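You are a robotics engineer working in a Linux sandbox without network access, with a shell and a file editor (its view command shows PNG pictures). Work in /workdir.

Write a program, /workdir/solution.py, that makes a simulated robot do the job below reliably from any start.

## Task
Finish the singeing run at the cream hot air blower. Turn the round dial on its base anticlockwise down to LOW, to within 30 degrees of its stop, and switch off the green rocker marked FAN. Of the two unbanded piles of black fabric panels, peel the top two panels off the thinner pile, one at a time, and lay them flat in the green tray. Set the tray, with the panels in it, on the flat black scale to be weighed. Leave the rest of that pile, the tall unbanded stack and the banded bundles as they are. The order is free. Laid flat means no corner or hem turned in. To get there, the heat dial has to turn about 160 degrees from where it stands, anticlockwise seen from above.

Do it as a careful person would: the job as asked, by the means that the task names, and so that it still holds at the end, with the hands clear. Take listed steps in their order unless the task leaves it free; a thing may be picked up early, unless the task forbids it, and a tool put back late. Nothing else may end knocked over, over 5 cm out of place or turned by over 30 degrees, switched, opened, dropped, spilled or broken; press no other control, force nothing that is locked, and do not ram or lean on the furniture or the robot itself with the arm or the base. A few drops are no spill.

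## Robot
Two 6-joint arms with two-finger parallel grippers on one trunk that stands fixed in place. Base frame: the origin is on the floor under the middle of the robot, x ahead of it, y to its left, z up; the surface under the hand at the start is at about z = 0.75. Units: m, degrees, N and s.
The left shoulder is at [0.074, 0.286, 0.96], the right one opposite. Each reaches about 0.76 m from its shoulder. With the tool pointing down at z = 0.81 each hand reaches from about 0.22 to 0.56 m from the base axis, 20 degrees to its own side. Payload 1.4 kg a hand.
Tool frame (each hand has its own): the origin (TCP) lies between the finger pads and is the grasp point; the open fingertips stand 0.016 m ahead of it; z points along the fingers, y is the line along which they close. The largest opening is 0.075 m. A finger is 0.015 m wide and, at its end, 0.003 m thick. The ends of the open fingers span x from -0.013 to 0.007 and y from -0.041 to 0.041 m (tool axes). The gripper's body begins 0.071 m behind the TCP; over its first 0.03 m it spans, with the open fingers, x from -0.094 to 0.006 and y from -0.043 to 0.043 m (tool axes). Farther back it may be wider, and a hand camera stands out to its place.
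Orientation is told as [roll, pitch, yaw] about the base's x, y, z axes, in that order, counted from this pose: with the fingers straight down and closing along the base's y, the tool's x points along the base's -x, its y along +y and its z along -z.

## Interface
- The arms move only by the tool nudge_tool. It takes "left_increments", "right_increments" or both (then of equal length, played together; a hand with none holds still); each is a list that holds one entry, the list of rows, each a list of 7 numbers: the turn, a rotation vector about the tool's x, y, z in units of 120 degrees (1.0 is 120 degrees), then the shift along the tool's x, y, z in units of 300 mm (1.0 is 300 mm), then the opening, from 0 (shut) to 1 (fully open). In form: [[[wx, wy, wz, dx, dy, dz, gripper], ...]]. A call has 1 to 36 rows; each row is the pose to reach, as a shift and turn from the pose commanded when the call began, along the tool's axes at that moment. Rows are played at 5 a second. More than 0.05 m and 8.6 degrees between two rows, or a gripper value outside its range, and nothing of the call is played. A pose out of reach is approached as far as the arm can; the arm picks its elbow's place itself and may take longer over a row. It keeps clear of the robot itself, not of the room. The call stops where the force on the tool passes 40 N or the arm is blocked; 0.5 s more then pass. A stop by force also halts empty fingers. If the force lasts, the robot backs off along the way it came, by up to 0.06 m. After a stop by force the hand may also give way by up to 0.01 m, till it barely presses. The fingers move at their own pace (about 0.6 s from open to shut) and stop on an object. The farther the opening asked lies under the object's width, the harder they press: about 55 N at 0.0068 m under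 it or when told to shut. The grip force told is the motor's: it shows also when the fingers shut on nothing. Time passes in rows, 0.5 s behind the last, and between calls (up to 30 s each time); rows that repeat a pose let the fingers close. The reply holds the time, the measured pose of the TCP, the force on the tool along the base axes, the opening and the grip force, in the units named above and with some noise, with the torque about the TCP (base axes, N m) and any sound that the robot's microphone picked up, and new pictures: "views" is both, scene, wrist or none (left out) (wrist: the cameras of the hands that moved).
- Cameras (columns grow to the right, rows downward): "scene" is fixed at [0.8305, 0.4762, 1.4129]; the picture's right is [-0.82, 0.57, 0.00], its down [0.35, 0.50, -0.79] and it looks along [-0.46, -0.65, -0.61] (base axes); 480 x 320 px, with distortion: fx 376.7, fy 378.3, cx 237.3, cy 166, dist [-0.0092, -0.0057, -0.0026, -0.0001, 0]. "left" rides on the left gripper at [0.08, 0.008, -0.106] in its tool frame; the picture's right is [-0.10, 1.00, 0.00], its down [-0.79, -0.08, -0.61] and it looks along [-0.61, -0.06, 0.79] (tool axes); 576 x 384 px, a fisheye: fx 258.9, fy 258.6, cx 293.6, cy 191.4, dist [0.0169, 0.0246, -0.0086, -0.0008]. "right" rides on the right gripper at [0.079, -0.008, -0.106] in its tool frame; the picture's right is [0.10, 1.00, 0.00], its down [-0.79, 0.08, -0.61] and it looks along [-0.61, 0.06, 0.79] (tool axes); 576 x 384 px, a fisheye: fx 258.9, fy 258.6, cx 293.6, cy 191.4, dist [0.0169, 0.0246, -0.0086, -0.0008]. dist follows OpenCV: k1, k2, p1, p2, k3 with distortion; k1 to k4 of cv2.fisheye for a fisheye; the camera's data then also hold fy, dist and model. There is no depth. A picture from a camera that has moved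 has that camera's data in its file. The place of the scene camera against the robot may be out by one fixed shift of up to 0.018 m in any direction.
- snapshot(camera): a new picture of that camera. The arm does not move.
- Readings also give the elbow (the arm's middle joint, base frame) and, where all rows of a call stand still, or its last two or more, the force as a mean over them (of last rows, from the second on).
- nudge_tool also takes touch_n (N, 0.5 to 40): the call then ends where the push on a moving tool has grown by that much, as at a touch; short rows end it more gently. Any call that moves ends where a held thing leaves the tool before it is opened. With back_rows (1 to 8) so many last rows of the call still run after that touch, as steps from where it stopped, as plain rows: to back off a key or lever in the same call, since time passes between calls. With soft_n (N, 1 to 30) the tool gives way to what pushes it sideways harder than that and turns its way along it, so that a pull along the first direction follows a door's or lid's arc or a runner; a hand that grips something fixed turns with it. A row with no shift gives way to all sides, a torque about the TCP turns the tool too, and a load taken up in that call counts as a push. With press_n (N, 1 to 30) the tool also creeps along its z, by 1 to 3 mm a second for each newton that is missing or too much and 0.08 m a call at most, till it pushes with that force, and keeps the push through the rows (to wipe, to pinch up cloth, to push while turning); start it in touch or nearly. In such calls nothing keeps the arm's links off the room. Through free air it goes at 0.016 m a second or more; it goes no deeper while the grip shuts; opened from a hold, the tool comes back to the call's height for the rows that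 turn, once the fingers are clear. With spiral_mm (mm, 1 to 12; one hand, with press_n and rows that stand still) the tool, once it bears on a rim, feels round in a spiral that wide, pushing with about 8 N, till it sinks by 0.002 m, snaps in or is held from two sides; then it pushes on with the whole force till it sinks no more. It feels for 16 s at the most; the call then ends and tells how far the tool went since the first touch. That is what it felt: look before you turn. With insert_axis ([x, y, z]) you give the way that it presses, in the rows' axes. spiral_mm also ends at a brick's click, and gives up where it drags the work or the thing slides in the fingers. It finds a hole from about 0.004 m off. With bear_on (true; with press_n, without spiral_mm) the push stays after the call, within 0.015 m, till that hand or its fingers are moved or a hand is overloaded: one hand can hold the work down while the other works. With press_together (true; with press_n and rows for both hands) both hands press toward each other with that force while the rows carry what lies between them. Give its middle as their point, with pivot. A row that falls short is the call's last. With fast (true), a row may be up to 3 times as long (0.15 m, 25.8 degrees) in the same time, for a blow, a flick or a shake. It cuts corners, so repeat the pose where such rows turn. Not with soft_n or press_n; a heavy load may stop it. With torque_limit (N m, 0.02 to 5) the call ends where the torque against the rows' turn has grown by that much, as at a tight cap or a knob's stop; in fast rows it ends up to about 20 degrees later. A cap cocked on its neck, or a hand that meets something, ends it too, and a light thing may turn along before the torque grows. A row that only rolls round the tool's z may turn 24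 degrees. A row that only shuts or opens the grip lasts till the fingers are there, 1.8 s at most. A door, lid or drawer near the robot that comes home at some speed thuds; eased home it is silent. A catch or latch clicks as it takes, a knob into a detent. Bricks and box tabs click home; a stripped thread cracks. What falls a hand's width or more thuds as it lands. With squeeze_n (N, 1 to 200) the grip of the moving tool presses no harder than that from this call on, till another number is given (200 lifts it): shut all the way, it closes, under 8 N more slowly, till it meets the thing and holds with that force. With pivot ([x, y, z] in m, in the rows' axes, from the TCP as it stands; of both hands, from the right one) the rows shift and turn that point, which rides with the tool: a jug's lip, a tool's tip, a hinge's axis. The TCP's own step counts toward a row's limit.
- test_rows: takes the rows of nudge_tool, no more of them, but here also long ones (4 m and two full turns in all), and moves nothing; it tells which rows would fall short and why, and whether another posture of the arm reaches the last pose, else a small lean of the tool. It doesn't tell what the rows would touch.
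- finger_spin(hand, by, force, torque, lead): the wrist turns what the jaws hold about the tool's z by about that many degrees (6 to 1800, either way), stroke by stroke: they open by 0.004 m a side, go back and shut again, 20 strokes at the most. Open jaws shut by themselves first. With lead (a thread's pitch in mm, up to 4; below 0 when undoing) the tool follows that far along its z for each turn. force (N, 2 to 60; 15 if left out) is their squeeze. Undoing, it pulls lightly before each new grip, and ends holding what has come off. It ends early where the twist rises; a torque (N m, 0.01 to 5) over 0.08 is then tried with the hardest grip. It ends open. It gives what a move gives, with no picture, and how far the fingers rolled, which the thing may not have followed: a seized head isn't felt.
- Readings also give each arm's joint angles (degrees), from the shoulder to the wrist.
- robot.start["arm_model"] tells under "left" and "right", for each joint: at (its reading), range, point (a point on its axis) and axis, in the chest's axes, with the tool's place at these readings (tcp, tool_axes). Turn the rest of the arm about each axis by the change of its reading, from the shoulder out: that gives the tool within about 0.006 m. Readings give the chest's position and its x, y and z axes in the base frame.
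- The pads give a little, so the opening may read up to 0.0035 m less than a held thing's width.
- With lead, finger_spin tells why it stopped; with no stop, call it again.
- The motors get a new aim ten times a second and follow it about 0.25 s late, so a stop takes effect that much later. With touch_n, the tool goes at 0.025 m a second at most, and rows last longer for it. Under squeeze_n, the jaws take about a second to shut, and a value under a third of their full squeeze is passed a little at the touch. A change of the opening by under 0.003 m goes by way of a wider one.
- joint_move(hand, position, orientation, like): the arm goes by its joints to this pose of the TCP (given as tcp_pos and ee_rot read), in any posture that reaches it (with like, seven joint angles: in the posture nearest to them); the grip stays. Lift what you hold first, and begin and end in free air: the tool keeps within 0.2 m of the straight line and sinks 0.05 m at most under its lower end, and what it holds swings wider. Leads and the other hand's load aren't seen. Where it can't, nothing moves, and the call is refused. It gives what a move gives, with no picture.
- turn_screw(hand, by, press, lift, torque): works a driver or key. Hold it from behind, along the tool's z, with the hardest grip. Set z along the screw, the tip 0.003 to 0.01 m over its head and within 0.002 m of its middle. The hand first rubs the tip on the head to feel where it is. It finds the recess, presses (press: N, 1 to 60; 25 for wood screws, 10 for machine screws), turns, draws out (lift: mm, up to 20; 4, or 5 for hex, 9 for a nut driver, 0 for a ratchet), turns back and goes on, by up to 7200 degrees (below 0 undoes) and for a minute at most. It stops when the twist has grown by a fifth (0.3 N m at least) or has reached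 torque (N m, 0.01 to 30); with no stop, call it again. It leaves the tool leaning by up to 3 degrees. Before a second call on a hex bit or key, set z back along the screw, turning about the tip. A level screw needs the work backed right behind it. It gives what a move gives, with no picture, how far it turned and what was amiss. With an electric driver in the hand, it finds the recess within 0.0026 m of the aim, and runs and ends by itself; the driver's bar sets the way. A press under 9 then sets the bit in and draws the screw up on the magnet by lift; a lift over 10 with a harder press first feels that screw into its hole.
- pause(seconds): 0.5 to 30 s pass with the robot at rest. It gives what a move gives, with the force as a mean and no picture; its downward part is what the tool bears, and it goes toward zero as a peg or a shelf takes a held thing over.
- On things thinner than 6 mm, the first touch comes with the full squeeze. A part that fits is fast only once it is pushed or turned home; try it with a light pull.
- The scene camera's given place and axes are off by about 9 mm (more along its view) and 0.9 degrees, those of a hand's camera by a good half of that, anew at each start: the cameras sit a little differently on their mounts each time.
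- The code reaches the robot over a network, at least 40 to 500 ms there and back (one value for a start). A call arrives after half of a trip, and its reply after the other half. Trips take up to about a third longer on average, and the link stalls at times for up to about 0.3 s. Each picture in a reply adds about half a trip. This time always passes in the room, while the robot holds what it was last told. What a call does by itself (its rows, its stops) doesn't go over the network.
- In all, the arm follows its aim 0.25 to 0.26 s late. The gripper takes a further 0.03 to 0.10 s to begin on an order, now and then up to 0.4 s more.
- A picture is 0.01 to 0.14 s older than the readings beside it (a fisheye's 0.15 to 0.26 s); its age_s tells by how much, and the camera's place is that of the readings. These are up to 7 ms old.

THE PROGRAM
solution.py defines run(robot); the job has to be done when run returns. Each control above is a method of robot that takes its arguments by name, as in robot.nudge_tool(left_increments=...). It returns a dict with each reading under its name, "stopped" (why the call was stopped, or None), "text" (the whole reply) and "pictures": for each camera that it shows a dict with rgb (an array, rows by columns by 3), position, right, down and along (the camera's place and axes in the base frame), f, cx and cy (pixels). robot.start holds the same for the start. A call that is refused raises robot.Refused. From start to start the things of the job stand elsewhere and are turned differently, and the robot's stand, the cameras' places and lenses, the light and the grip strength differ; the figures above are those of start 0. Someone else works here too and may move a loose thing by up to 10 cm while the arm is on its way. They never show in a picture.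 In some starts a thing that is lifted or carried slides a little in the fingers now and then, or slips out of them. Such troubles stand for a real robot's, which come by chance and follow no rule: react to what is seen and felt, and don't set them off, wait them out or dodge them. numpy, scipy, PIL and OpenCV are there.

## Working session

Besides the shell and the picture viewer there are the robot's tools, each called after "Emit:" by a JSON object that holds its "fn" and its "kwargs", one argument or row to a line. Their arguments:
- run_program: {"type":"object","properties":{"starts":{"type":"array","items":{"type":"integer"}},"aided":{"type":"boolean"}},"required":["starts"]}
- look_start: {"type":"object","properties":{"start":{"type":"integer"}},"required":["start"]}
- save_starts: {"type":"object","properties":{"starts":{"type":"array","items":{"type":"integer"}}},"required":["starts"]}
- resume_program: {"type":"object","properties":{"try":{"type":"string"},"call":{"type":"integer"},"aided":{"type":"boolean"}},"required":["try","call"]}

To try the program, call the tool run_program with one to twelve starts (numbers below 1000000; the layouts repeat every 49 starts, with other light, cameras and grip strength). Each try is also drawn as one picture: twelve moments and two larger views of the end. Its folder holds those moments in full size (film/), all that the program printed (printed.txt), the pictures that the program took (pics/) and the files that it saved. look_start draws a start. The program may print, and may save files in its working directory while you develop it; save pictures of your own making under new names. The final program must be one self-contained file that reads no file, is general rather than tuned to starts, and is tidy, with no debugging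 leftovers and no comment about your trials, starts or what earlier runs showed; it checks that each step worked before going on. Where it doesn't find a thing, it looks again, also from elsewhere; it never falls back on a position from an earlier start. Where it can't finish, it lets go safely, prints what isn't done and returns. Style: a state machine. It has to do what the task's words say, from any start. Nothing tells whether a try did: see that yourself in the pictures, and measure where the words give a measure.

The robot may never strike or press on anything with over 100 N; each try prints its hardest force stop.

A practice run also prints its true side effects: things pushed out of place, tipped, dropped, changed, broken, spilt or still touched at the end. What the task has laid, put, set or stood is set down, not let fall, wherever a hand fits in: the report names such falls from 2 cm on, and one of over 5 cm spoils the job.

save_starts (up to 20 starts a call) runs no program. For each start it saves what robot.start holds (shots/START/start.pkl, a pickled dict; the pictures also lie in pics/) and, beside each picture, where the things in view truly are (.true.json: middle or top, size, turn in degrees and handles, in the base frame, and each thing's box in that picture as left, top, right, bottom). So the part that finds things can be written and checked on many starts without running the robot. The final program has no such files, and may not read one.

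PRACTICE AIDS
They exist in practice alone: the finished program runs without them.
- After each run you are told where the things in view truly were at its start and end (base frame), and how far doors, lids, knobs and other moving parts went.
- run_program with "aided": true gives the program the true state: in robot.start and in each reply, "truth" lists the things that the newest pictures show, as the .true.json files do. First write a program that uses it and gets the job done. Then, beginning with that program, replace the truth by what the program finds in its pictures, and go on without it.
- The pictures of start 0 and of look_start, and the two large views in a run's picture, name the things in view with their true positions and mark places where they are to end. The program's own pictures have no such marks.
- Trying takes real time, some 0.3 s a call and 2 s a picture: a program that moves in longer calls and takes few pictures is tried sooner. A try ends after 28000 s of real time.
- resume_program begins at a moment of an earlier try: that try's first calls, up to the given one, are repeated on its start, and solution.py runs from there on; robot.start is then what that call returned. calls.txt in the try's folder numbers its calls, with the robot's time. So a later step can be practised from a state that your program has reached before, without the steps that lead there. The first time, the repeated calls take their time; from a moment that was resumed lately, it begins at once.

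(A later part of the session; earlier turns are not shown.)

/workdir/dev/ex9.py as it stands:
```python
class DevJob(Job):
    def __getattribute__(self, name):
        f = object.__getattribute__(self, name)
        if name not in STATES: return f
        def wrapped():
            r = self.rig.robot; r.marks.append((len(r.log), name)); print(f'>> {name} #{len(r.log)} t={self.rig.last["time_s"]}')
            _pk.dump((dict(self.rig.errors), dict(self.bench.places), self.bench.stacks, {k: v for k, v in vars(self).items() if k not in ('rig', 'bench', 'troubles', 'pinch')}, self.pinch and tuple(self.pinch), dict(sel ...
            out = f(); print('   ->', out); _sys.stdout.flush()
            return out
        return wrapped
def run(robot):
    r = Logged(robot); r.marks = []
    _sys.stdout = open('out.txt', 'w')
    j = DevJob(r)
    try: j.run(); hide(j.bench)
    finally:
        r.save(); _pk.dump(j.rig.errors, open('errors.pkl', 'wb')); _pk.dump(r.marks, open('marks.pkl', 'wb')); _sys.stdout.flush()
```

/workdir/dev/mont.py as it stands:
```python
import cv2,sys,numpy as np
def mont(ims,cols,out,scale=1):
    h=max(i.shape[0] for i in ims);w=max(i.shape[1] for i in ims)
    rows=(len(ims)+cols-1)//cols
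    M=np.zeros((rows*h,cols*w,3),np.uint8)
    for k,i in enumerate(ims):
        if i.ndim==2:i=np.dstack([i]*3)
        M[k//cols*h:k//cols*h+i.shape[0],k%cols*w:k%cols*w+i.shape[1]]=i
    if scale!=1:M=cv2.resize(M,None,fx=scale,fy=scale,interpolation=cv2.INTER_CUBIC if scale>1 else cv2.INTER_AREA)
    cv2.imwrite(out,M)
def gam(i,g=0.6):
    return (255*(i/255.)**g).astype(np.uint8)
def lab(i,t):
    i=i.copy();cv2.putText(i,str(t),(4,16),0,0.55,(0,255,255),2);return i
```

```bash
cd /workdir/dev; wc -l p*.py devtail.py ex9.py lib.py; cat p1_*.py p2_*.py
```

```text
  153 p1_geometry.py
  197 p2_camera.py
  197 p3_finding.py
  149 p4_planning.py
   82 p5_rig.py
  151 p7_bench.py
  151 p8_grasps.py
  240 p9_job.py
   45 devtail.py
   17 ex9.py
   71 lib.py
 1453 total
import collections
import functools
import itertools

import cv2
import numpy as np
from scipy import fft, ndimage, sparse
from scipy.sparse.csgraph import connected_components
from scipy.spatial.transform import Rotation

# ----------------------------------------------------------------------------
# Poses and the arms' kinematics (metres and degrees)
# ----------------------------------------------------------------------------

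SIDES = ("left", "right")
OTHER = {"left": "right", "right": "left"}
UP = np.array([0.0, 0.0, 1.0])
FINGERS_DOWN = np.diag([-1.0, 1.0, -1.0])
SHOULDER = {"left": np.array([0.06, 0.3, 0.96]), "right": np.array([0.06, -0.3, 0.96])}
SHOULDER_LINK, UPPER_ARM, FOREARM, WRIST_LINK = 0.02, 0.264, 0.25224, 0.074
FOREARM_CRANK = np.radians(13.76)
WRIST_TO_TCP = np.array([0.044, 0.0, 0.1663])
BEAM_MIDDLE, BEAM_HALF = np.array([0.04, 0.0, 0.868]), np.array([0.12, 0.42, 0.025])
FULL_GAP = 0.075
TIP = 0.016
TABLE_HEIGHT = 0.75


def spin(axis, degrees):
    """Rotation matrix about named base axes."""
    return Rotation.from_euler(axis, degrees, degrees=True).as_matrix()


def from_rotvec(vector):
    return cv2.Rodrigues(np.asarray(vector, float))[0]


def rotvec(matrix):
    return Rotation.from_matrix(matrix[:3, :3]).as_rotvec()


def pose(rotation=np.eye(3), position=(0, 0, 0)):
    out = np.eye(4)
    out[:3, :3], out[:3, 3] = rotation, position
    return out


def inverse(frame):
    return pose(frame[:3, :3].T, -frame[:3, :3].T @ frame[:3, 3])


def carry(frame, points):
    """Points given in a frame, told in that frame's parent."""
    return np.asarray(points, float) @ frame[:3, :3].T + frame[:3, 3]


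def shifted(frame, shift):
    return pose(frame[:3, :3], frame[:3, 3] + shift)


def level(x, y, z, yaw):
    """An upright frame."""
    return pose(from_rotvec(UP * np.radians(yaw)), (x, y, z))


def bearing(vector):
    return float(np.degrees(np.arctan2(vector[1], vector[0])))


def towards(degrees):
    return np.array([np.cos(np.radians(degrees)), np.sin(np.radians(degrees)), 0.0])


def wrap(degrees, period=360):
    return (degrees + period / 2) % period - period / 2


def attitude(heading, lean=0, roll=0):
    """Tool axes: the fingers lean from straight down towards the heading, then roll."""
    return (from_rotvec(UP * np.radians(heading)) @ from_rotvec([0, -np.radians(lean), 0])
            @ FINGERS_DOWN @ from_rotvec(UP * np.radians(roll)))


def between(a, b, share):
    turn = from_rotvec(rotvec(a[:3, :3].T @ b[:3, :3]) * share)
    return pose(a[:3, :3] @ turn, a[:3, 3] + share * (b[:3, 3] - a[:3, 3]))


def apart(a, b):
    """Distance and angle between two poses."""
    cosine = (np.sum(a[:3, :3] * b[:3, :3]) - 1) / 2
    return np.linalg.norm(a[:3, 3] - b[:3, 3]), np.degrees(np.arccos(np.clip(cosine, -1, 1)))


def joints_for(side, tool):
    """Joint angles (radians, in the right arm's signs) and the shoulder-to-wrist stretch."""
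    x, y, z = tool[:3, :3].T
    wrist = tool[:3, 3] - tool[:3, :3] @ WRIST_TO_TCP - SHOULDER[side]
    swing = np.arctan2(wrist[1], wrist[0])
    out = np.array([np.cos(swing), np.sin(swing), 0])
    dip = np.arctan2(-z[2], z @ out)
    hinge = np.sin(dip) * out + np.cos(dip) * UP
    far = wrist @ out - SHOULDER_LINK - WRIST_LINK * np.cos(dip)
    high = wrist[2] + WRIST_LINK * np.sin(dip)
    stretch = np.hypot(far, high)
    a, b = UPPER_ARM, FOREARM
    elbow = np.pi + FOREARM_CRANK - np.arccos(np.clip((a * a + b * b - stretch ** 2) / (2 * a * b), -1, 1))
    lift = np.arctan2(far, high) - np.arccos(np.clip((a * a + stretch ** 2 - b * b) / (2 * a * stretch), -1, 1))
    sideways = np.arccos(np.clip(z[1] * out[0] - z[0] * out[1], -1, 1))
    roll = np.arctan2(y @ hinge, -x @ hinge)
    return np.array([swing, lift, elbow, dip - lift - elbow + np.pi / 2, sideways, roll]), stretch


def arm_at(side, joints):
    """The tool's pose, and the places of shoulder, elbow, forearm's end and wrist."""
    swing, lift, elbow, bend, sideways, roll = joints
    out = np.array([np.cos(swing), np.sin(swing), 0])
    across = np.array([-out[1], out[0], 0])

    def pointing(from_up):
        return np.sin(from_up) * out + np.cos(from_up) * UP

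    last = lift + elbow + bend
    chain = SHOULDER[side] + np.cumsum([SHOULDER_LINK * out, UPPER_ARM * pointing(lift),
                                        FOREARM * pointing(lift + elbow - FOREARM_CRANK),
                                        WRIST_LINK * pointing(last)], axis=0)
    z = np.sin(sideways) * pointing(last) + np.cos(sideways) * across
    y = np.sin(sideways) * across - np.cos(sideways) * pointing(last)
    axes = np.column_stack([pointing(last + np.pi / 2), y, z]) @ from_rotvec(UP * roll)
    return pose(axes, chain[3] + axes @ WRIST_TO_TCP), chain


def sag(joints):
    """How far the joints give under the arm's own weight."""
    lift, elbow, bend = joints[1:4]
    arm_lever = UPPER_ARM * np.sin(lift) + FOREARM * np.sin(lift + elbow - FOREARM_CRANK)
    hand_lever = np.sin(lift + elbow + bend)
    return np.radians([0, arm_lever, 0, 0.4 * hand_lever + 0.2 * np.tanh(14 * hand_lever), 0, 0])


def true_pose(side, read, errors):
    """Where the tool is when the motors read this pose; errors: six joint offsets and a shift."""
    joints = joints_for(side, read)[0]
    moved = arm_at(side, joints + errors[:6] + sag(joints))[0]
    return shifted(moved @ inverse(arm_at(side, joints)[0]) @ read, errors[6:9])


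def read_pose(side, tool, errors):
    """The inverse of true_pose."""
    tool = shifted(tool, -errors[6:9])
    joints = joints_for(side, tool)[0]
    read = joints - errors[:6]
    return arm_at(side, read - sag(read - sag(read)))[0] @ inverse(arm_at(side, joints)[0]) @ tool


# ----------------------------------------------------------------------------
# Pictures, and calibration of the arms and hand cameras from the pictures
# ----------------------------------------------------------------------------

class View:
    """A picture with its camera."""

    def __init__(self, picture, side=None, read=None, errors=None, gap=FULL_GAP):
        self.rgb = picture["rgb"]
        self.side, self.read = side, read
        self.fisheye = picture.get("model") == "fisheye"
        self.focal = np.array([picture["f"], picture.get("fy", picture["f"])])
        self.centre = np.array([picture["cx"], picture["cy"]])
        self.dist = np.array(picture.get("dist", np.zeros(5)), float)
        u, _, v = np.linalg.svd(np.column_stack([picture["right"], picture["down"], picture["along"]]))
        self.given = pose(u @ v, picture["position"])
        self.camera = self.given if side is None else self.placed(errors)
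        self.clear = self._clear_of_hand(gap)

    def placed(self, errors):
        """The camera's pose; errors: those of true_pose, then the turn and shift of the mount."""
        return (true_pose(self.side, self.read, errors) @ inverse(self.read) @ self.given
                @ pose(from_rotvec(errors[9:12]), errors[12:15]))

    def pixels(self, points, camera=None):
        camera = self.camera if camera is None else camera
        local = (np.asarray(points, float) - camera[:3, 3]) @ camera[:3, :3]
        k = self.dist
        radius = np.hypot(local[..., 0], local[..., 1]) + 1e-12
        angle = np.minimum(np.arctan2(radius, local[..., 2]), 1.5 if self.fisheye else 1.0)
        if self.fisheye:
            bent = angle * np.polyval([k[3], k[2], k[1], k[0], 1], angle ** 2)
        else:
            bent = np.tan(angle) * np.polyval([k[1], k[0], 1], np.tan(angle) ** 2)
        return local[..., :2] * (bent / radius)[..., None] * self.focal + self.centre

    def rays(self, pixels):
        """Unit vectors in the camera's own axes."""
        matrix = np.array([[self.focal[0], 0, self.centre[0]], [0, self.focal[1], self.centre[1]], [0, 0, 1]])
        straighten = cv2.fisheye.undistortPoints if self.fisheye else cv2.undistortPoints
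        flat = straighten(np.asarray(pixels, float).reshape(-1, 1, 2), matrix, self.dist).reshape(-1, 2)
        rays = np.column_stack([flat, np.ones(len(flat))])
        return rays / np.linalg.norm(rays, axis=1, keepdims=True)

    def at_height(self, pixels, z):
        """Where the pixels' rays meet a level plane."""
        rays = self.rays(pixels) @ self.camera[:3, :3].T
        return self.camera[:3, 3] + rays * (z - self.camera[2, 3]) / np.minimum(rays[:, 2:], -1e-3)

    def _clear_of_hand(self, gap):
        """Mask of the pixels that show the room rather than the hand or the lens's rim."""
        mask = np.ones(self.rgb.shape[:2], np.uint8)
        if self.side is None:
            return mask
        rows, columns = np.indices(mask.shape)
        mask[np.hypot(columns - self.centre[0], rows - self.centre[1]) > 1.1 * self.focal[0]] = 0
        parts = [[(x, sign * (gap / 2 + y), z) for x, z, wide in
                  ((0.013, 0.022, 0.01), (-0.015, 0.022, 0.01), (0.012, -0.06, 0.03), (-0.07, -0.06, 0.03))
                  for y in (-0.009, wide)] for sign in (-1, 1)]
        parts.append(list(itertools.product((-0.08, 0.01), (-0.06, 0, 0.06), (-0.06, -0.11))))
        for part in parts:
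            outline = self.pixels(carry(self.read, part), self.given).astype(np.int32)
            cv2.fillConvexPoly(mask, cv2.convexHull(outline), 0)
        return mask

    def tones(self):
        """Log brightness, and log of red over green with the grey hand as the neutral."""
        rgb = cv2.GaussianBlur(self.rgb.astype(np.float32), (0, 0), 0.6) + 8
        redness = np.log(rgb[..., 0] / rgb[..., 1])
        middle = np.s_[:, rgb.shape[1] // 4:-rgb.shape[1] // 4]
        return np.dstack([np.log(rgb.mean(axis=2)), redness - np.median(redness[middle][self.clear[middle] == 0])])

    def features(self):
        """Rays and descriptors of the picture's corners and blobs."""
        grey = np.uint8(16 * np.sqrt(cv2.cvtColor(self.rgb, cv2.COLOR_RGB2GRAY).astype(np.float32)))
        keys, words = cv2.SIFT_create(1800, contrastThreshold=0.014).detectAndCompute(grey, self.clear)
        if not keys:
            return np.zeros((0, 3)), np.zeros((0, 128), np.float32)
        return self.rays(np.array([key.pt for key in keys]) - 0.25), np.sqrt(words / words.sum(axis=1, keepdims=True))


def matches(one, other):
    """Indices of the features that two views share."""
    (rays_a, words_a), (rays_b, words_b) = one.features, other.features
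    none = np.zeros((2, 0), int)
    if min(len(rays_a), len(rays_b)) < 20:
        return none
    alike = words_a @ words_b.T
    a, b = np.arange(len(alike)), alike.argmax(axis=1)
    best, mutual = alike[a, b], alike.argmax(axis=0)[b] == a
    alike[a, b] = 0
    baseline = other.camera[:3, 3] - one.camera[:3, 3]
    off_plane = np.cross(rays_a @ one.camera[:3, :3].T, rays_b[b] @ other.camera[:3, :3].T) @ baseline
    good = (mutual & (1 - best < 0.6 * (1 - alike.max(axis=1)))
            & (np.abs(off_plane) < 0.15 * np.linalg.norm(baseline) + 0.003))
    a, b = a[good], b[good]
    if len(a) < 16:
        return none
    agree = cv2.findEssentialMat(rays_a[a, :2] / rays_a[a, 2:], rays_b[b, :2] / rays_b[b, 2:],
                                 np.eye(3), cv2.USAC_DEFAULT, 0.99, 0.005)[1]
    return none if agree is None or agree.sum() < 13 else np.array([a, b])[:, agree[:, 0] > 0]


def feature_tracks(views):
    """For every sighting of a point seen three times or more: its view, its point and its ray."""
    counts = [len(view.features[0]) for view in views]
    first = np.concatenate([[0], np.cumsum(counts)])
    links = np.hstack([matches(views[i], views[j]) + first[[i, j], None]
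                       for i, j in itertools.combinations(range(len(views)), 2)])
    graph = sparse.coo_matrix((np.ones(links.shape[1]), tuple(links)), shape=(first[-1], first[-1]))
    point = connected_components(graph, directed=False)[1]
    owner = np.repeat(np.arange(len(views)), counts)
    sightings = np.zeros((point.max() + 1, len(views)), int)
    np.add.at(sightings, (point, owner), 1)
    keep = ((sightings.sum(axis=1) >= 3) & (sightings.max(axis=1) == 1))[point]
    rays = np.vstack([view.features[0] for view in views])
    return owner[keep], np.unique(point[keep], return_inverse=True)[1], rays[keep]


def summed(index, values, size):
    out = np.zeros((size,) + values.shape[1:])
    np.add.at(out, index, values)
    return out


def calibrate(views, errors):
    """Bundle adjustment of joint offsets, camera mounts and each view's joint play.

    Updates the arms' errors and the views' cameras. Returns how many sightings of each
    side agree with the result, and the points that were well located.
    """
    owner, point, seen = feature_tracks(views)
    if len(owner) < 100:
        return dict.fromkeys(SIDES, 0), np.zeros((0, 3))
    n, m = len(views), point.max() + 1
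    spread = np.concatenate([np.radians([0.5, 0.5, 0.5, 2.5, 2, 2]), [0.004] * 3,
                             np.radians([0.4] * 3), [0.003, 0.003, 0.006]] * 2
                            + [np.radians([0.12, 0.05, 0.05, 0.12, 0.15, 0.12])] * n)
    used = [np.r_[15 * SIDES.index(view.side) + np.arange(15), 30 + 6 * k + np.arange(6)]
            for k, view in enumerate(views)]
    unknowns, weight = np.zeros(len(spread)), np.ones(len(owner))

    def centred(side, own):
        """The readings are about right in the middle of the reach, whatever the joints' offsets."""
        middle = pose(FINGERS_DOWN, SHOULDER[side] * [1, 0.7, 1] + [0.32, 0, -0.15])
        drift = true_pose(side, middle, np.r_[own[:6], 0, 0, 0])[:3, 3] - middle[:3, 3]
        return np.r_[own[:6], own[6:9] - drift, own[9:15]]

    def place(view, own):
        return view.placed(centred(view.side, own) + np.r_[own[15:], np.zeros(9)])

    for tolerance in (0.05, 0.03, 0.02, 0.01, 0.006, 0.004, 0.003, 0.002, 0.002, 0.002, 0.002):
        cameras = np.array([place(view, unknowns[own]) for view, own in zip(views, used)])
        slopes = np.zeros((n, 6, len(unknowns)))
        for k, (view, own) in enumerate(zip(views, used)):
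            for column, nudge in zip(own, 1e-6 * np.eye(21)):
                moved = inverse(cameras[k]) @ place(view, unknowns[own] + nudge)
                slopes[k, :, column] = 1e6 * moved[[2, 0, 1, 0, 1, 2], [1, 2, 0, 3, 3, 3]]
        slopes = slopes.reshape(6 * n, -1)
        axes, origin = cameras[owner, :3, :3], cameras[owner, :3, 3]
        world = np.einsum("nij,nj->ni", axes, seen)
        sideways = np.eye(3) - world[:, :, None] * world[:, None]
        pull = weight
        for _ in range(3):
            normal = summed(point, sideways * pull[:, None, None], m) + 1e-9 * np.eye(3)
            right = summed(point, sideways @ origin[..., None] * pull[:, None, None], m)
            cloud = np.linalg.solve(normal, right)[..., 0]
            local = np.einsum("nji,nj->ni", axes, cloud[point] - origin)
            depth = np.linalg.norm(local, axis=1) + 1e-9
            unit = local / depth[:, None]
            error = np.linalg.norm(unit - seen, axis=1)
            weight = 1 / (1 + (error / tolerance) ** 2)
            pull = weight / np.maximum(depth, 0.1) ** 2
        trust = (np.sqrt(weight) * (depth > 0.1) * (error < 0.3) / (0.7 * tolerance))[:, None, None]
        bend = trust * (np.eye(3) - unit[:, :, None] * unit[:, None]) / depth[:, None, None]
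        jacobian = np.concatenate([bend @ np.cross(np.eye(3), local[:, None]), -bend,
                                   bend @ axes.transpose(0, 2, 1), trust * (unit - seen)[..., None]], axis=2)
        square = jacobian.transpose(0, 2, 1) @ jacobian
        by_view, by_point = summed(owner, square, n), summed(point, square, m)
        mixed = summed(point * n + owner, square[:, :6, 6:9], m * n).reshape(m, 6 * n, 3)
        reduced = mixed @ np.linalg.inv(by_point[:, 6:9, 6:9] + 1e-6 * np.eye(3))
        curve = sparse.block_diag(by_view[:, :6, :6]).toarray() - np.tensordot(reduced, mixed, ([0, 2], [0, 2]))
        slope = by_view[:, :6, 9].ravel() - np.einsum("mij,mj->i", reduced, by_point[:, 6:9, 9])
        unknowns -= np.linalg.solve(slopes.T @ curve @ slopes + np.diag(spread ** -2),
                                    slopes.T @ slope + unknowns / spread ** 2)
    for view, own in zip(views, used):
        view.camera = place(view, unknowns[own])
    for side, own in zip(SIDES, unknowns[:30].reshape(2, 15)):
        errors[side] = centred(side, own)
    sides = np.array([view.side for view in views])[owner]
    agree = error < 0.005
    sharp = (summed(point, agree, m) >= 3) & (np.linalg.eigvalsh(normal)[:, 0] > 0.06)
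    return {side: int(np.sum(agree[sides == side])) for side in SIDES}, cloud[sharp]
```

```bash
cd /workdir/dev; cat p3_*.py
```

```text
# ----------------------------------------------------------------------------
# Finding things: the pictures are laid onto level planes and matched with drawings
# ----------------------------------------------------------------------------

PALE, RED = 2, 3
LIFTS = np.linspace(-0.006, 0.006, 7)


def rounded_box(half_x, half_y, radius):
    return [(x * (half_x - radius), y * (half_y - radius)) + radius * towards(90 * corner + turn)[:2]
            for corner, (x, y) in enumerate(((1, 1), (-1, 1), (-1, -1), (1, -1))) for turn in (0, 30, 60, 90)]


class Drawing:
    """A thing's top face, in millimetres: its outline and its pale or coloured marks.

    A mark is (channel, weight, x, y, half length, half width).
    """

    def __init__(self, outline, marks=(), edge_weight=1.0):
        self.outline = np.column_stack([outline, np.zeros(len(outline))]) / 1000
        points, normals = [], []
        for a, b in zip(self.outline, np.roll(self.outline, -1, axis=0)):
            count = int(np.linalg.norm(b - a) / 0.001) + 1
            points += list(np.linspace(a, b, count, endpoint=False))
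            normals += [bearing(b - a) + 90] * count
        self.rim, self.normals, self.edge_weight = np.array(points), np.radians(normals), edge_weight
        self.marks = [(channel, weight, np.mgrid[x - dx:x + dx + 1, y - dy:y + dy + 1, 0:1].reshape(3, -1).T / 1000)
                      for channel, weight, x, y, dx, dy in marks]
        self.radius = np.linalg.norm(self.outline, axis=1).max() + 0.015

    @functools.lru_cache(maxsize=200)
    def template(self, yaw, step):
        half = int(self.radius / step) + 2
        out = np.zeros((2 * half + 1, 2 * half + 1, 4), np.float32)
        twice = 2 * (self.normals + np.radians(yaw))
        edges = [(0, self.edge_weight * np.cos(twice), self.rim), (1, self.edge_weight * np.sin(twice), self.rim)]
        for channel, weight, points in edges + self.marks:
            cell, part = np.divmod(carry(level(0, 0, 0, yaw), points)[:, :2] / step + half, 1)
            for corner in itertools.product((0, 1), repeat=2):
                columns, rows = (cell + corner).astype(int).T
                share = np.prod(1 - np.abs(part - corner), axis=1)
                np.add.at(out, (rows, columns, channel), share * weight / len(points))
        return out


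PLATE = Drawing([(-49, 52), (115, 52), (115, -52), (-49, -52)], edge_weight=0.2, marks=(
    (PALE, 0.2, -19, 28, 5, 15), (PALE, 0.2, -19, -27, 5, 17), (PALE, 0.2, 72, 24, 5, 14),
    (PALE, 0.2, 72, -21, 5, 19), (PALE, 0.1, 52, -9, 5, 14), (PALE, -0.1, -33, 0, 4, 44),
    (PALE, -0.1, 23, 36, 30, 10), (PALE, -0.1, 23, -36, 30, 10), (PALE, -0.1, 95, 1, 12, 7),
    (RED, 0.3, 95, -22, 12, 7), (RED, -0.3, 95, 24, 12, 7)))
SCALE = Drawing(rounded_box(110, 85, 20), edge_weight=0.8, marks=(
    (PALE, 0.3, -87, 0, 12, 30), (PALE, 0.2, 88, 0, 3, 20), (PALE, -0.2, -66, 0, 5, 30), (PALE, -0.1, 75, 0, 5, 30)))
KNOB = Drawing(rounded_box(14, 14, 13), edge_weight=0.8, marks=(
    (PALE, 1.0, 9, 0, 5, 1), (PALE, -0.4, 7, 6, 4, 2), (PALE, -0.4, 7, -6, 4, 2), (PALE, -0.2, -5, 0, 5, 8)))
TRAY = Drawing(rounded_box(130, 85, 16), edge_weight=0.6, marks=tuple(
    (RED, weight, sign * x, sign * y, dx, dy) for sign in (-1, 1) for weight, x, y, dx, dy in
    ((-0.15, 122, 0, 7, 70), (-0.15, 0, 77, 115, 7), (0.08, 138, 0, 7, 70), (0.08, 0, 93, 115, 7))))
QUARTER_CUT = Drawing([(-81, 38), (-86, -46), (-55, -37.5), (-28, -33), (-5, -34), (22, -39), (32, -45), (47, -63),
                       (54, -66.5), (84, -53), (85, -39), (68, -3), (57, 13), (40, 25), (12, 45), (0, 49.5),
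                       (-22, 49), (-50, 40)])
COLLAR_CUT = Drawing([(-77, 53), (-88, -37), (-58, -24), (-28, -27), (-3, -36), (27, -55), (52, -58), (82, -28),
                      (87, -15), (84, 5), (62, 35), (42, 38), (2, 34), (-38, 39)])

Found = collections.namedtuple("Found", "score frame")


def ground(frame, half_x, half_y, step):
    """A grid of points on a frame's own level plane; columns run along its x."""
    x, y = np.meshgrid(np.arange(-half_x, half_x + 1), np.arange(-half_y, half_y + 1))
    return carry(frame, np.dstack([x, y, 0 * x]) * step)


def laid_flat(view, grid):
    """A view's log brightness and redness at the grid's points, and how well it sees each."""
    pixels = view.pixels(grid).astype(np.float32)
    to_camera = view.camera[:3, 3] - grid
    at_beam = grid + to_camera * (BEAM_MIDDLE[2] - grid[..., 2:]) / to_camera[..., 2:]
    hidden = np.all(np.abs(at_beam - BEAM_MIDDLE) < BEAM_HALF + 0.015, axis=-1)
    sight = (0.3 * to_camera[..., 2] / np.sum(to_camera ** 2, axis=-1)) ** 2
    sight *= cv2.remap(view.clear, pixels, None, cv2.INTER_NEAREST) & ~hidden
    shade, redness = cv2.split(cv2.remap(view.tones, pixels, None, cv2.INTER_LINEAR, borderMode=cv2.BORDER_REPLICATE))
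    return shade, redness, sight.astype(np.float32)


def evidence(views, grid, step):
    """What the views agree on in a plane: edges (two channels, by direction), paleness, redness."""
    total, weight = np.zeros(grid.shape[:2] + (4,), np.float32), np.full(grid.shape[:2], 0.05, np.float32)
    for view in views:
        shade, redness, sight = laid_flat(view, grid)
        smooth = max(0.8, 0.0012 / step)
        dy, dx = np.gradient(cv2.GaussianBlur(shade, (0, 0), smooth) * smooth)
        strength = dx * dx + dy * dy + 0.02 ** 2
        pale = np.tanh((shade - cv2.blur(shade, (int(0.025 / step) * 2 + 1,) * 2)) / 0.4)
        total += sight[..., None] * np.dstack([(dx * dx - dy * dy) / strength, 2 * dx * dy / strength,
                                               pale, np.tanh(redness / 0.4)])
        weight += sight
    return total / weight[..., None]


def best_views(views, point, count):
    grid = ground(pose(position=point), 3, 3, 0.025)
    sights = [laid_flat(view, grid)[2].mean() for view in views]
    return [views[k] for k in np.argsort(sights)[::-1][:count] if sights[k] >= 0.1 * max(sights)]


class Slices:
    """The evidence in level planes at several heights, for a search at every place and turn."""

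    STEP = 0.0035

    def __init__(self, views, heights, centre=(0.42, 0), half=(0.55, 0.94)):
        cells = [int(length / self.STEP) for length in half]
        self.heights = np.array(heights)
        self.grid = ground(level(*centre[:2], 0, 0), *cells, self.STEP)
        self.size = [fft.next_fast_len(length + 30, True) for length in self.grid.shape[:2]]
        self.spectra = np.array([self._spectrum(evidence(views, self.grid + z * UP, self.STEP)) for z in heights])

    def _spectrum(self, image):
        return fft.rfft2(image.transpose(2, 0, 1), self.size)

    def find(self, drawing, count, near=None):
        """The best places for a drawing, at all heights or in the planes near one."""
        chosen = np.s_[:] if near is None else np.abs(self.heights - near) < 0.012
        heights, spectra = self.heights[chosen], self.spectra[chosen]
        rows, columns = self.grid.shape[:2]
        top, yaws = np.zeros((2, len(heights), rows, columns), np.float32)
        for yaw in range(0, 360, 5):
            template = drawing.template(yaw, self.STEP)
            scores = fft.irfft2(np.sum(spectra * self._spectrum(template).conj(), axis=1), self.size)
            scores = np.roll(scores, len(template) // 2, (1, 2))[:, :rows, :columns]
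            yaws[scores > top] = yaw
            top = np.maximum(top, scores)
        places = []
        for _ in range(count):
            best = np.unravel_index(top.argmax(), top.shape)
            places.append(Found(top[best], level(*self.grid[best[1:]][:2], heights[best[0]], yaws[best])))
            top[:, np.linalg.norm(self.grid - self.grid[best[1:]], axis=2) < 0.08] = -1
        return places


def refine(views, drawing, frame, lifts=(0,), turns=np.arange(-5, 5.1, 0.5), shift=0.015, step=0.001):
    """The best fit of a drawing near a frame."""
    views = best_views(views, frame[:3, 3], 6)
    cells = int(shift / step)
    half = len(drawing.template(0, step)) // 2 + cells
    fits = []
    for lift in lifts:
        seen = evidence(views, ground(shifted(frame, UP * lift), half, half, step), step)
        for turn in turns:
            _, score, _, cell = cv2.minMaxLoc(cv2.matchTemplate(seen, drawing.template(turn, step), cv2.TM_CCORR))
            fits.append(Found(score, frame @ level(*(np.array(cell) - cells) * step, lift, turn)))
    return max(fits, key=lambda fit: fit.score)


def search_near(views, drawing, frame):
    """The best fit of a drawing at a frame's height, within a hand's length or so of it."""
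    slices = Slices(views, [frame[2, 3]], frame[:3, 3], (0.15 + drawing.radius,) * 2)
    return refine(views, drawing, slices.find(drawing, 1)[0].frame)


def is_banded(views, top):
    """Whether a pale line runs across the top of a pile."""
    pale = evidence(best_views(views, top[:3, 3], 6), ground(top, 50, 35, 0.002), 0.002)[25:50, 15:65, PALE]
    return np.median(ndimage.maximum_filter1d(pale, 5, axis=1), axis=0).max() > 0.55


def panels_in_tray(views, floor):
    """Fit up to two flat panels to what is not green on the tray's floor.

    Returns their frames, and the part of a panel's area by which the fit and the picture disagree.
    """
    step = 0.002
    grid = ground(floor, 60, 38, step)
    _, redness, sight = np.array([laid_flat(view, grid) for view in views]).transpose(1, 0, 2, 3)
    seen = sight.sum(axis=0) > 0
    redness = np.max(np.where(sight > 0, redness, -9), axis=0)
    dark = seen & (redness > 0.45 * np.percentile(redness[seen], 10))
    area = cv2.contourArea(np.float32(QUARTER_CUT.outline[:, :2] / step))
    frames, covered = [], np.zeros_like(dark)
    while len(frames) < 2 and np.sum(dark & ~covered) > 0.12 * area:
        gain = np.float32(dark & ~covered) - 2 * np.float32(seen & ~dark)
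        fits = []
        for yaw in range(0, 360, 2):
            shape = filled(carry(level(0, 0, 0, yaw), QUARTER_CUT.outline) / step + 52, (105, 105))
            _, score, _, cell = cv2.minMaxLoc(cv2.filter2D(gain, -1, np.float32(shape), borderType=cv2.BORDER_CONSTANT))
            fits.append(Found(score, level(*(np.array(cell) - (60, 38)) * step, 0, yaw)))
        best = max(fits, key=lambda fit: fit.score).frame
        covered |= filled(carry(best, QUARTER_CUT.outline) / step + (60, 38, 0), dark.shape)
        frames.append(floor @ best)
    return frames, ndimage.binary_opening(seen & (dark != covered), np.ones((3, 3))).sum() / area


def filled(outline, shape):
    return cv2.fillPoly(np.zeros(shape, np.uint8), [np.int32(outline[:, :2] * 16)], 1, shift=4) > 0
```

```bash
cd /workdir/dev; cat p4_*.py p5_*.py
```

```text
# ----------------------------------------------------------------------------
# Reach, and keeping clear of things
# ----------------------------------------------------------------------------

JOINT_LIMITS = np.radians([[-140, -60, 5, -84, 20, -112], [140, 115, 160, 84, 160, 112]])
LONGEST_STRETCH = 0.505
HAND_CAMERA = np.array([0.08, 0.0, -0.106])
CLEAR_SIGHT = np.array([-0.26, 0.0, 0.966])

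# Balls (x, y, z, radius in the tool's axes) that cover a finger, and the rest of the hand.
FINGER_BALLS = np.array([(0, 0.002, 0.011, 0.005), (-0.003, 0.004, -0.004, 0.008), (0, 0.007, -0.028, 0.009),
                         (-0.024, 0.006, -0.024, 0.009), (-0.046, 0.009, -0.046, 0.01)]
                        + [(x, 0.012, -0.061, 0.013) for x in (-0.082, -0.056, -0.03, -0.003)])
HAND_BALLS = np.array([(x, y, -0.085, 0.014) for x in (-0.08, -0.056, -0.032, -0.008) for y in (-0.034, 0, 0.034)]
                      + [(-0.044, 0, -0.125, 0.034), (0.089, 0, -0.122, 0.023), (0.04, 0, -0.126, 0.012)])


def box(frame, middle, half):
    return inverse(frame @ pose(position=middle)), np.array(half)


def cylinder(frame, one_end, other_end, radius):
    a, b = carry(frame, [one_end, other_end])
    axes = np.linalg.svd([b - a])[2].T
    return inverse(pose(axes, (a + b) / 2)), np.array([np.linalg.norm(b - a) / 2, radius])


def distances(points, solids):
    """From each point to the nearest of the boxes and cylinders."""
    nearest = np.full(len(points), 1.0)
    for to_local, half in solids:
        local = np.abs(carry(to_local, points))
        if len(half) == 2:
            local = np.column_stack([local[:, 0], np.hypot(local[:, 1], local[:, 2])])
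        beyond = local - half
        nearest = np.minimum(nearest, np.linalg.norm(np.maximum(beyond, 0), axis=1) + np.minimum(beyond.max(axis=1), 0))
    return nearest


TRUNK = [box(pose(), BEAM_MIDDLE, BEAM_HALF), cylinder(pose(), (0, 0, 0.85), (0, 0, 1.8), 0.03)] + [
    cylinder(pose(position=shoulder), -0.07 * UP, 0.05 * UP, 0.06) for shoulder in SHOULDER.values()]


def blower_solids(plate):
    """Base, motor, flange and head, from the frame of the control plate."""
    return [box(plate, (0.025, -0.078, -0.018), (0.085, 0.133, 0.017)),
            cylinder(plate, (-0.036, -0.118, 0.071), (0.06, -0.118, 0.071), 0.053),
            cylinder(plate, (0.055, -0.118, 0.071), (0.14, -0.118, 0.071), 0.075),
            cylinder(plate, (0.17, -0.2, 0.329), (0.091, 0.085, 0.215), 0.044)]


def tray_solids(rim):
    return [box(rim, (sign * x, sign * y, -0.035), (dx, dy, 0.035))
            for sign in (-1, 1) for x, y, dx, dy in ((0.1285, 0, 0.0015, 0.085), (0, 0.0835, 0.13, 0.0015))]


def stack_solids(top):
    return [box(top, (0, -0.005, -0.05), (0.088, 0.056, 0.05))]


def reaches(side, tool, errors):
    joints, stretch = joints_for(side, shifted(tool, -errors[6:9]))
    joints = joints - errors[:6]
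    return stretch < LONGEST_STRETCH and np.all((JOINT_LIMITS[0] < joints) & (joints < JOINT_LIMITS[1]))


def arm_balls(side, tool, gap, tips=True):
    """Balls that cover the forearm, the wrist with its jutting motor, and the hand."""
    finger = FINGER_BALLS[0 if tips else 2:] + [0, gap / 2, 0, 0]
    balls = np.vstack([HAND_BALLS, finger, finger * [1, -1, 1, 1]])
    balls[:, :3] = carry(tool, balls[:, :3])
    joints = joints_for(side, tool)[0]
    _, elbow, forearm, wrist = arm_at(side, joints)[1]
    motor = wrist + 0.12 * (forearm - wrist) + tool[:3, :3] @ [-np.cos(joints[5]), np.sin(joints[5]), 0] * 0.062
    links = np.vstack([np.linspace(elbow, forearm, 6), wrist, motor])
    return np.vstack([balls, np.column_stack([links, np.full(len(links), 0.041)])])


def clearance(side, tools, gap, solids, tips=True):
    balls = np.vstack([arm_balls(side, tool, gap, tips) for tool in tools])
    return np.min(distances(balls[:, :3], solids) - balls[:, 3])


def straight(start, targets, pace=0.03):
    """Poses along straight lines, no more than the pace apart."""
    tools = [start]
    for target in targets:
        begin = tools[-1]
        distance, angle = apart(begin, target)
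        rows = max(1, int(np.ceil(max(distance / pace, angle / min(8, 400 * pace)))))
        tools += [between(begin, target, (row + 1) / rows) for row in range(rows)]
    return tools[1:]


def arc(side, start, target):
    """Poses along the way on which all joints turn evenly."""
    a, b = joints_for(side, start)[0], joints_for(side, target)[0]
    rows = 2
    while True:
        tools = [arm_at(side, a + (b - a) * row / rows)[0] for row in range(rows + 1)]
        excess = np.max(np.array([apart(*pair) for pair in zip(tools, tools[1:])]) / (0.035, 7.5))
        if excess < 1:
            return tools[1:]
        rows = int(rows * excess) + 1


def perch(side, swing, distance=0.3, height=1.0, turn=0, lean=22, roll=0):
    """A pose in free air, told from the shoulder."""
    place = SHOULDER[side] * [1, 1, 0] + distance * towards(swing) + height * UP
    return pose(attitude(swing + turn, lean, roll), place)


def route(side, start, target, gap, solids, errors):
    """The simplest way between two poses that keeps as clear of the solids as its ends do, or None."""
    def drawn_in(tool, lift):
        return shifted(tool, lift * UP - 0.07 * towards(bearing(tool[:3, 3] - SHOULDER[side])))

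    def perched(tool):
        joints = np.degrees(joints_for(side, tool)[0])
        return perch(side, joints[0], roll=joints[5] / 2)

    wanted = min(0.025, clearance(side, [start, target], gap, solids) - 0.004)
    leave, arrive = ([[], [drawn_in(tool, 0.07)], [drawn_in(tool, 0.01)], [perched(tool)],
                      [drawn_in(tool, 0.03), perched(tool)], [shifted(tool, 0.08 * UP), perched(tool)]]
                     for tool in (start, target))
    for first, second in sorted(itertools.product(leave, arrive), key=lambda pair: len(pair[0] + pair[1])):
        stops = [start, *first, *second[::-1], target]
        if all(reaches(side, stop, errors) for stop in stops[1:-1]):
            tools = [tool for pair in zip(stops, stops[1:]) for tool in arc(side, *pair)]
            if clearance(side, tools, gap, solids) > wanted:
                return tools
    return None


def vantages(point, distance, from_side, handicaps):
    """(side, pose) from which a hand's camera shows a point, the steepest and nearest views first.

    from_side tilts the wanted view towards that bearing; handicaps tell, in degrees, which hand to prefer.
    """
    wanted = -UP if from_side is None else -0.85 * UP - 0.53 * towards(from_side)
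    options = []
    for side, turn, lean, roll in itertools.product(handicaps, range(-90, 91, 30), range(-15, 56, 10), range(-90, 91, 45)):
        axes = attitude(bearing(point - SHOULDER[side]) + turn, lean, roll)
        cost = np.degrees(np.linalg.norm(axes @ CLEAR_SIGHT - wanted)) + 0.1 * (abs(turn) + abs(roll)) + handicaps[side]
        options += [(cost + 400 * farther, side, pose(axes, point - axes @ ((distance + farther) * CLEAR_SIGHT + HAND_CAMERA)))
                    for farther in (0, 0.03, 0.07)]
    return [option[1:] for option in sorted(options, key=lambda option: option[0])]


# ----------------------------------------------------------------------------
# Moving the hands
# ----------------------------------------------------------------------------

class Rig:
    """The robot's hands and cameras, worked in true (calibrated) poses."""

    def __init__(self, robot):
        self.robot = robot
        self.last = robot.start
        self.errors = {side: np.zeros(15) for side in SIDES}
        self.aim = {side: self.read(side) for side in SIDES}
        self.opening = {side: min(FULL_GAP, self.gap(side)) for side in SIDES}

    def read(self, side):
        return pose(spin("xyz", self.last[side + "_ee_rot"]) @ FINGERS_DOWN, self.last[side + "_tcp_pos"])

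    def tool(self, side):
        """Where the tool is."""
        return true_pose(side, self.read(side), self.errors[side])

    def aimed(self, side):
        """Where the tool was last told to be."""
        return true_pose(side, self.aim[side], self.errors[side])

    def gap(self, side):
        return self.last[side + "_finger_gap"]

    def play(self, paths, **options):
        """Play each hand's list of (pose, finger gap). Returns whether it got through."""
        for first in range(0, max(map(len, paths.values())), 36):
            rows = {}
            for side, path in paths.items():
                origin, steps = inverse(self.aim[side]), []
                for tool, gap in path[first:first + 36]:
                    self.aim[side], self.opening[side] = read_pose(side, tool, self.errors[side]), gap
                    step = origin @ self.aim[side]
                    steps.append(np.r_[np.degrees(rotvec(step)) / 120, step[:3, 3] / 0.3,
                                       np.clip(gap / FULL_GAP, 0, 1)].tolist())
                rows[side + "_increments"] = [steps]
            self.last = self.robot.nudge_tool(**rows, **options)
            halted = [side for side in paths if self.last["stopped"] or side + " hand out of reach" in self.last["text"]]
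            self.aim.update({side: self.read(side) for side in halted})
            if halted:
                return False
        return True

    def follow(self, side, tools, gap=None, **options):
        return self.play({side: [(tool, self.opening[side] if gap is None else gap) for tool in tools]}, **options)

    def move(self, side, *targets, gap=None, pace=0.03, **options):
        """Go in straight lines through the targets."""
        return self.follow(side, straight(self.aimed(side), targets, pace), gap, **options)

    def step(self, side, shift, **options):
        return self.move(side, shifted(self.aimed(side), shift), **options)

    def swing(self, targets):
        """Go by the joints, with open fingers, to each hand's target."""
        arcs = {side: arc(side, self.aimed(side), target) for side, target in targets.items()}
        rows = max(map(len, arcs.values()))
        return self.play({side: [(tool, FULL_GAP) for tool in tools + tools[-1:] * (rows - len(tools))]
                          for side, tools in arcs.items()})

    def grip(self, side, gap, squeeze=200, rows=3):
        return self.follow(side, [self.aimed(side)] * rows, gap, squeeze_n=squeeze)

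    def settle(self, side, target, within=0.0015):
        """Take out what the soft joints leave between the tool and its target; returns the extra shift."""
        for _ in range(7):
            miss = target[:3, 3] - self.tool(side)[:3, 3]
            if np.linalg.norm(miss) < within or apart(self.aimed(side), target)[0] > 0.025:
                break
            self.step(side, miss)
        return self.aimed(side)[:3, 3] - target[:3, 3]

    def look(self, side):
        self.last = self.robot.pause(seconds=0.5)
        picture = self.robot.snapshot(camera=side)["pictures"][side]
        return View(picture, side, self.read(side), self.errors[side], self.gap(side))
```

```bash
cd /workdir/dev; ls p6* 2>/dev/null; cat p6_*.py 2>/dev/null; cat p7_*.py
```

```text
# ----------------------------------------------------------------------------
# The workbench: what is known of it, and moving about and looking on it
# ----------------------------------------------------------------------------

# The calibration sweep, high above the table: (swing, distance, height, turn, lean, roll).
SWEEP = ((-35, 0.30, 1.08, 0, 18, 0), (-28, 0.42, 1.12, 35, 38, -40), (-18, 0.25, 1.10, -40, 30, 20),
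         (-10, 0.42, 1.08, 0, 24, 60), (0, 0.30, 1.14, 0, 45, 0), (10, 0.42, 1.08, 0, 24, -60),
         (18, 0.25, 1.10, 40, 30, -20), (28, 0.42, 1.12, -35, 38, 40), (35, 0.30, 1.08, 0, 18, 0))
# Further views, straight down and out to the sides; the right arm takes their mirror image.
WIDER_SWEEP = ((-30, 0.36, 1.08, 0, 3, 0), (0, 0.36, 1.08, 0, 3, 0), (35, 0.34, 1.08, 0, 3, 0),
               (60, 0.33, 1.08, 0, 3, 60), (80, 0.33, 1.08, 0, 3, -60), (100, 0.33, 1.08, 0, 3, 60))
# A parked hand is out of the other's way, and its camera shows the middle of the table.
PARKED = {side: perch(side, 30 * sign, 0.26, 1.08, -30 * sign, 40, 30 * sign) for side, sign in zip(SIDES, (1, -1))}

# Each thing's drawing, the height of that face above what it stands on, and the least score that counts.
THINGS = {"blower": (PLATE, 0.035, 0.75), "scale": (SCALE, 0.018, 0.66), "tray": (TRAY, 0.07, 0.7),
          "pile": (QUARTER_CUT, 0.017, 0.44)}
TRAY_DEPTH = 0.066


class Stuck(Exception):
    """A step cannot go on as things stand."""


class Bench:
    def __init__(self, rig):
        self.rig = rig
        self.views = []
        self.places = {}
        self.stacks = []

    def solids(self, without=()):
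        shapes = {"blower": blower_solids, "tray": tray_solids,
                  "dial": lambda top: [cylinder(top, -0.02 * UP, 0 * UP, 0.015)],
                  "pile": stack_solids,
                  "scale": lambda top: [box(top, (0, 0, -0.009), (0.11, 0.085, 0.009))]}
        return (TRUNK + [box(pose(), (0, 0, TABLE_HEIGHT - 0.1), (2, 2, 0.1))]
                + [solid for top in self.stacks for solid in stack_solids(top)]
                + [solid for name, top in self.places.items() if name not in without for solid in shapes[name](top)])

    def reaches(self, side, tools):
        return all(reaches(side, tool, self.rig.errors[side]) for tool in tools)

    def room(self, side, tools, gap, tips=True, without=()):
        """How far an arm keeps from everything in these poses; -1 if it does not reach them all."""
        return clearance(side, tools, gap, self.solids(without), tips) if self.reaches(side, tools) else -1

    def go(self, side, target, gap):
        """Take a hand to a pose in free air, with the other one out of its way."""
        self.park(OTHER[side])
        self._travel(side, target, gap)

    def is_parked(self, side):
        distance, angle = apart(self.rig.aimed(side), PARKED[side])
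        return distance < 0.03 and angle < 10

    def park(self, side):
        if not self.is_parked(side):
            self._travel(side, PARKED[side], self.rig.opening[side])

    def _travel(self, side, target, gap):
        narrow = min(gap, self.rig.opening[side])
        tools = route(side, self.rig.aimed(side), target, narrow, self.solids(), self.rig.errors[side])
        if tools is None or not self.rig.play({side: [(tool, narrow) for tool in tools] + [(target, gap)]}):
            raise Stuck(f"the {side} hand did not get through")

    def _sweep(self, rows, mirrored):
        for swing, *rest in rows:
            if not self.rig.swing({"left": perch("left", swing, *rest),
                                   "right": perch("right", -swing if mirrored else swing, *rest)}):
                raise Stuck("the hands could not look round")
            self.views += [self.rig.look(side) for side in SIDES]

    def survey(self):
        """Look round from high up and calibrate both arms by the pictures; the second time, look wider."""
        for side in SIDES:
            start = self.rig.aimed(side)[:3, 3]
            out = (start - SHOULDER[side]) * [1, 1, 0]
            if start[2] < 0.97:
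                self.rig.step(side, max(0, 0.25 / np.linalg.norm(out) - 1) * out + 0.03 * UP)
                self.rig.step(side, (0.97 - start[2]) * UP)
        if len(self.views) < 2 * len(SWEEP):
            self._sweep(SWEEP, mirrored=False)
        else:
            self._sweep(WIDER_SWEEP, mirrored=True)
        agreeing, cloud = calibrate(self.views, self.rig.errors)
        if min(agreeing.values()) < 250 or len(cloud) < 80:
            raise Stuck("the pictures do not tell where the hands are")

    def take_stock(self):
        """Find the things of the job, and the piles around them, in the survey's pictures."""
        slices = Slices(self.views, TABLE_HEIGHT + np.arange(0.007, 0.08, 0.01))
        piles = [refine(self.views, cut, found.frame, LIFTS, range(-4, 5, 2), step=0.002)
                 for cut, count in ((QUARTER_CUT, 6), (COLLAR_CUT, 1)) for found in slices.find(cut, count)]
        piles = [found.frame for found in piles if found.score > THINGS["pile"][2]]
        loose = [top for top in piles if top[2, 3] < TABLE_HEIGHT + 0.04 and not is_banded(self.views, top)]
        if loose:
            self.places["pile"] = loose[0]
        self.stacks = [top for top in piles if top is not self.places.get("pile")]
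        for name in ("blower", "scale", "tray"):
            drawing, height, least = THINGS[name]
            found = refine(self.views, drawing, slices.find(drawing, 1, TABLE_HEIGHT + height)[0].frame, LIFTS)
            if found.score > least:
                self.places[name] = found.frame

    def look_at(self, point, distance, from_side=None):
        """A picture of a point, taken by an empty hand from that distance or a little more."""
        handicaps = {side: 15 * self.is_parked(side) for side in SIDES if self.rig.opening[side] > 0}
        for side, tool in vantages(point, distance, from_side, handicaps):
            if (self.room(side, [tool], FULL_GAP) > 0.025
                    and distances(np.linspace(carry(tool, HAND_CAMERA), point, 12)[:-3], self.solids()).min() > 0.015):
                self.go(side, tool, FULL_GAP)
                return self.rig.look(side)
        raise Stuck("no free hand can look there")

    def place(self, name):
        if name not in self.places:
            raise Stuck(f"the {name} was not found")
        return self.places[name]

    def track(self, name, views):
        """Bring a thing's place up to date from new pictures. Returns whether they show it."""
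        drawing, _, least = THINGS[name]
        last = self.place(name)
        stayed, moved = refine(views, drawing, last), search_near(views, drawing, last)
        found = moved if moved.score > stayed.score + 0.03 else stayed
        if found.score < least or name == "pile" and is_banded(views, found.frame):
            return False
        self.places[name] = found.frame
        return True

    def has_moved(self, name, sides=SIDES):
        """Whether one of the hands, from where it is, sees a thing away from its place."""
        drawing, last = THINGS[name][0], self.place(name)
        for views in ([self.rig.look(side)] for side in sides):
            stayed, best = refine(views, drawing, last, turns=range(-3, 4), shift=0.01), search_near(views, drawing, last)
            print(f"[{name} {stayed.score:.2f} {best.score:.2f}]")
            if best.score > 1.2 * stayed.score + 0.04:
                return True
        return False

    def inspect(self, name, distance, middle=(0, 0, 0)):
        """Look at a thing afresh, from more sides if need be. Returns the views."""
        views = []
        for from_side, farther in ((None, 0), (100, 0.06), (-100, 0.06), (180, 0.12)):
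            views.append(self.look_at(carry(self.place(name), middle), distance + farther, from_side))
            if self.track(name, views):
                return views
        raise Stuck(f"the {name} is not where it was")
```

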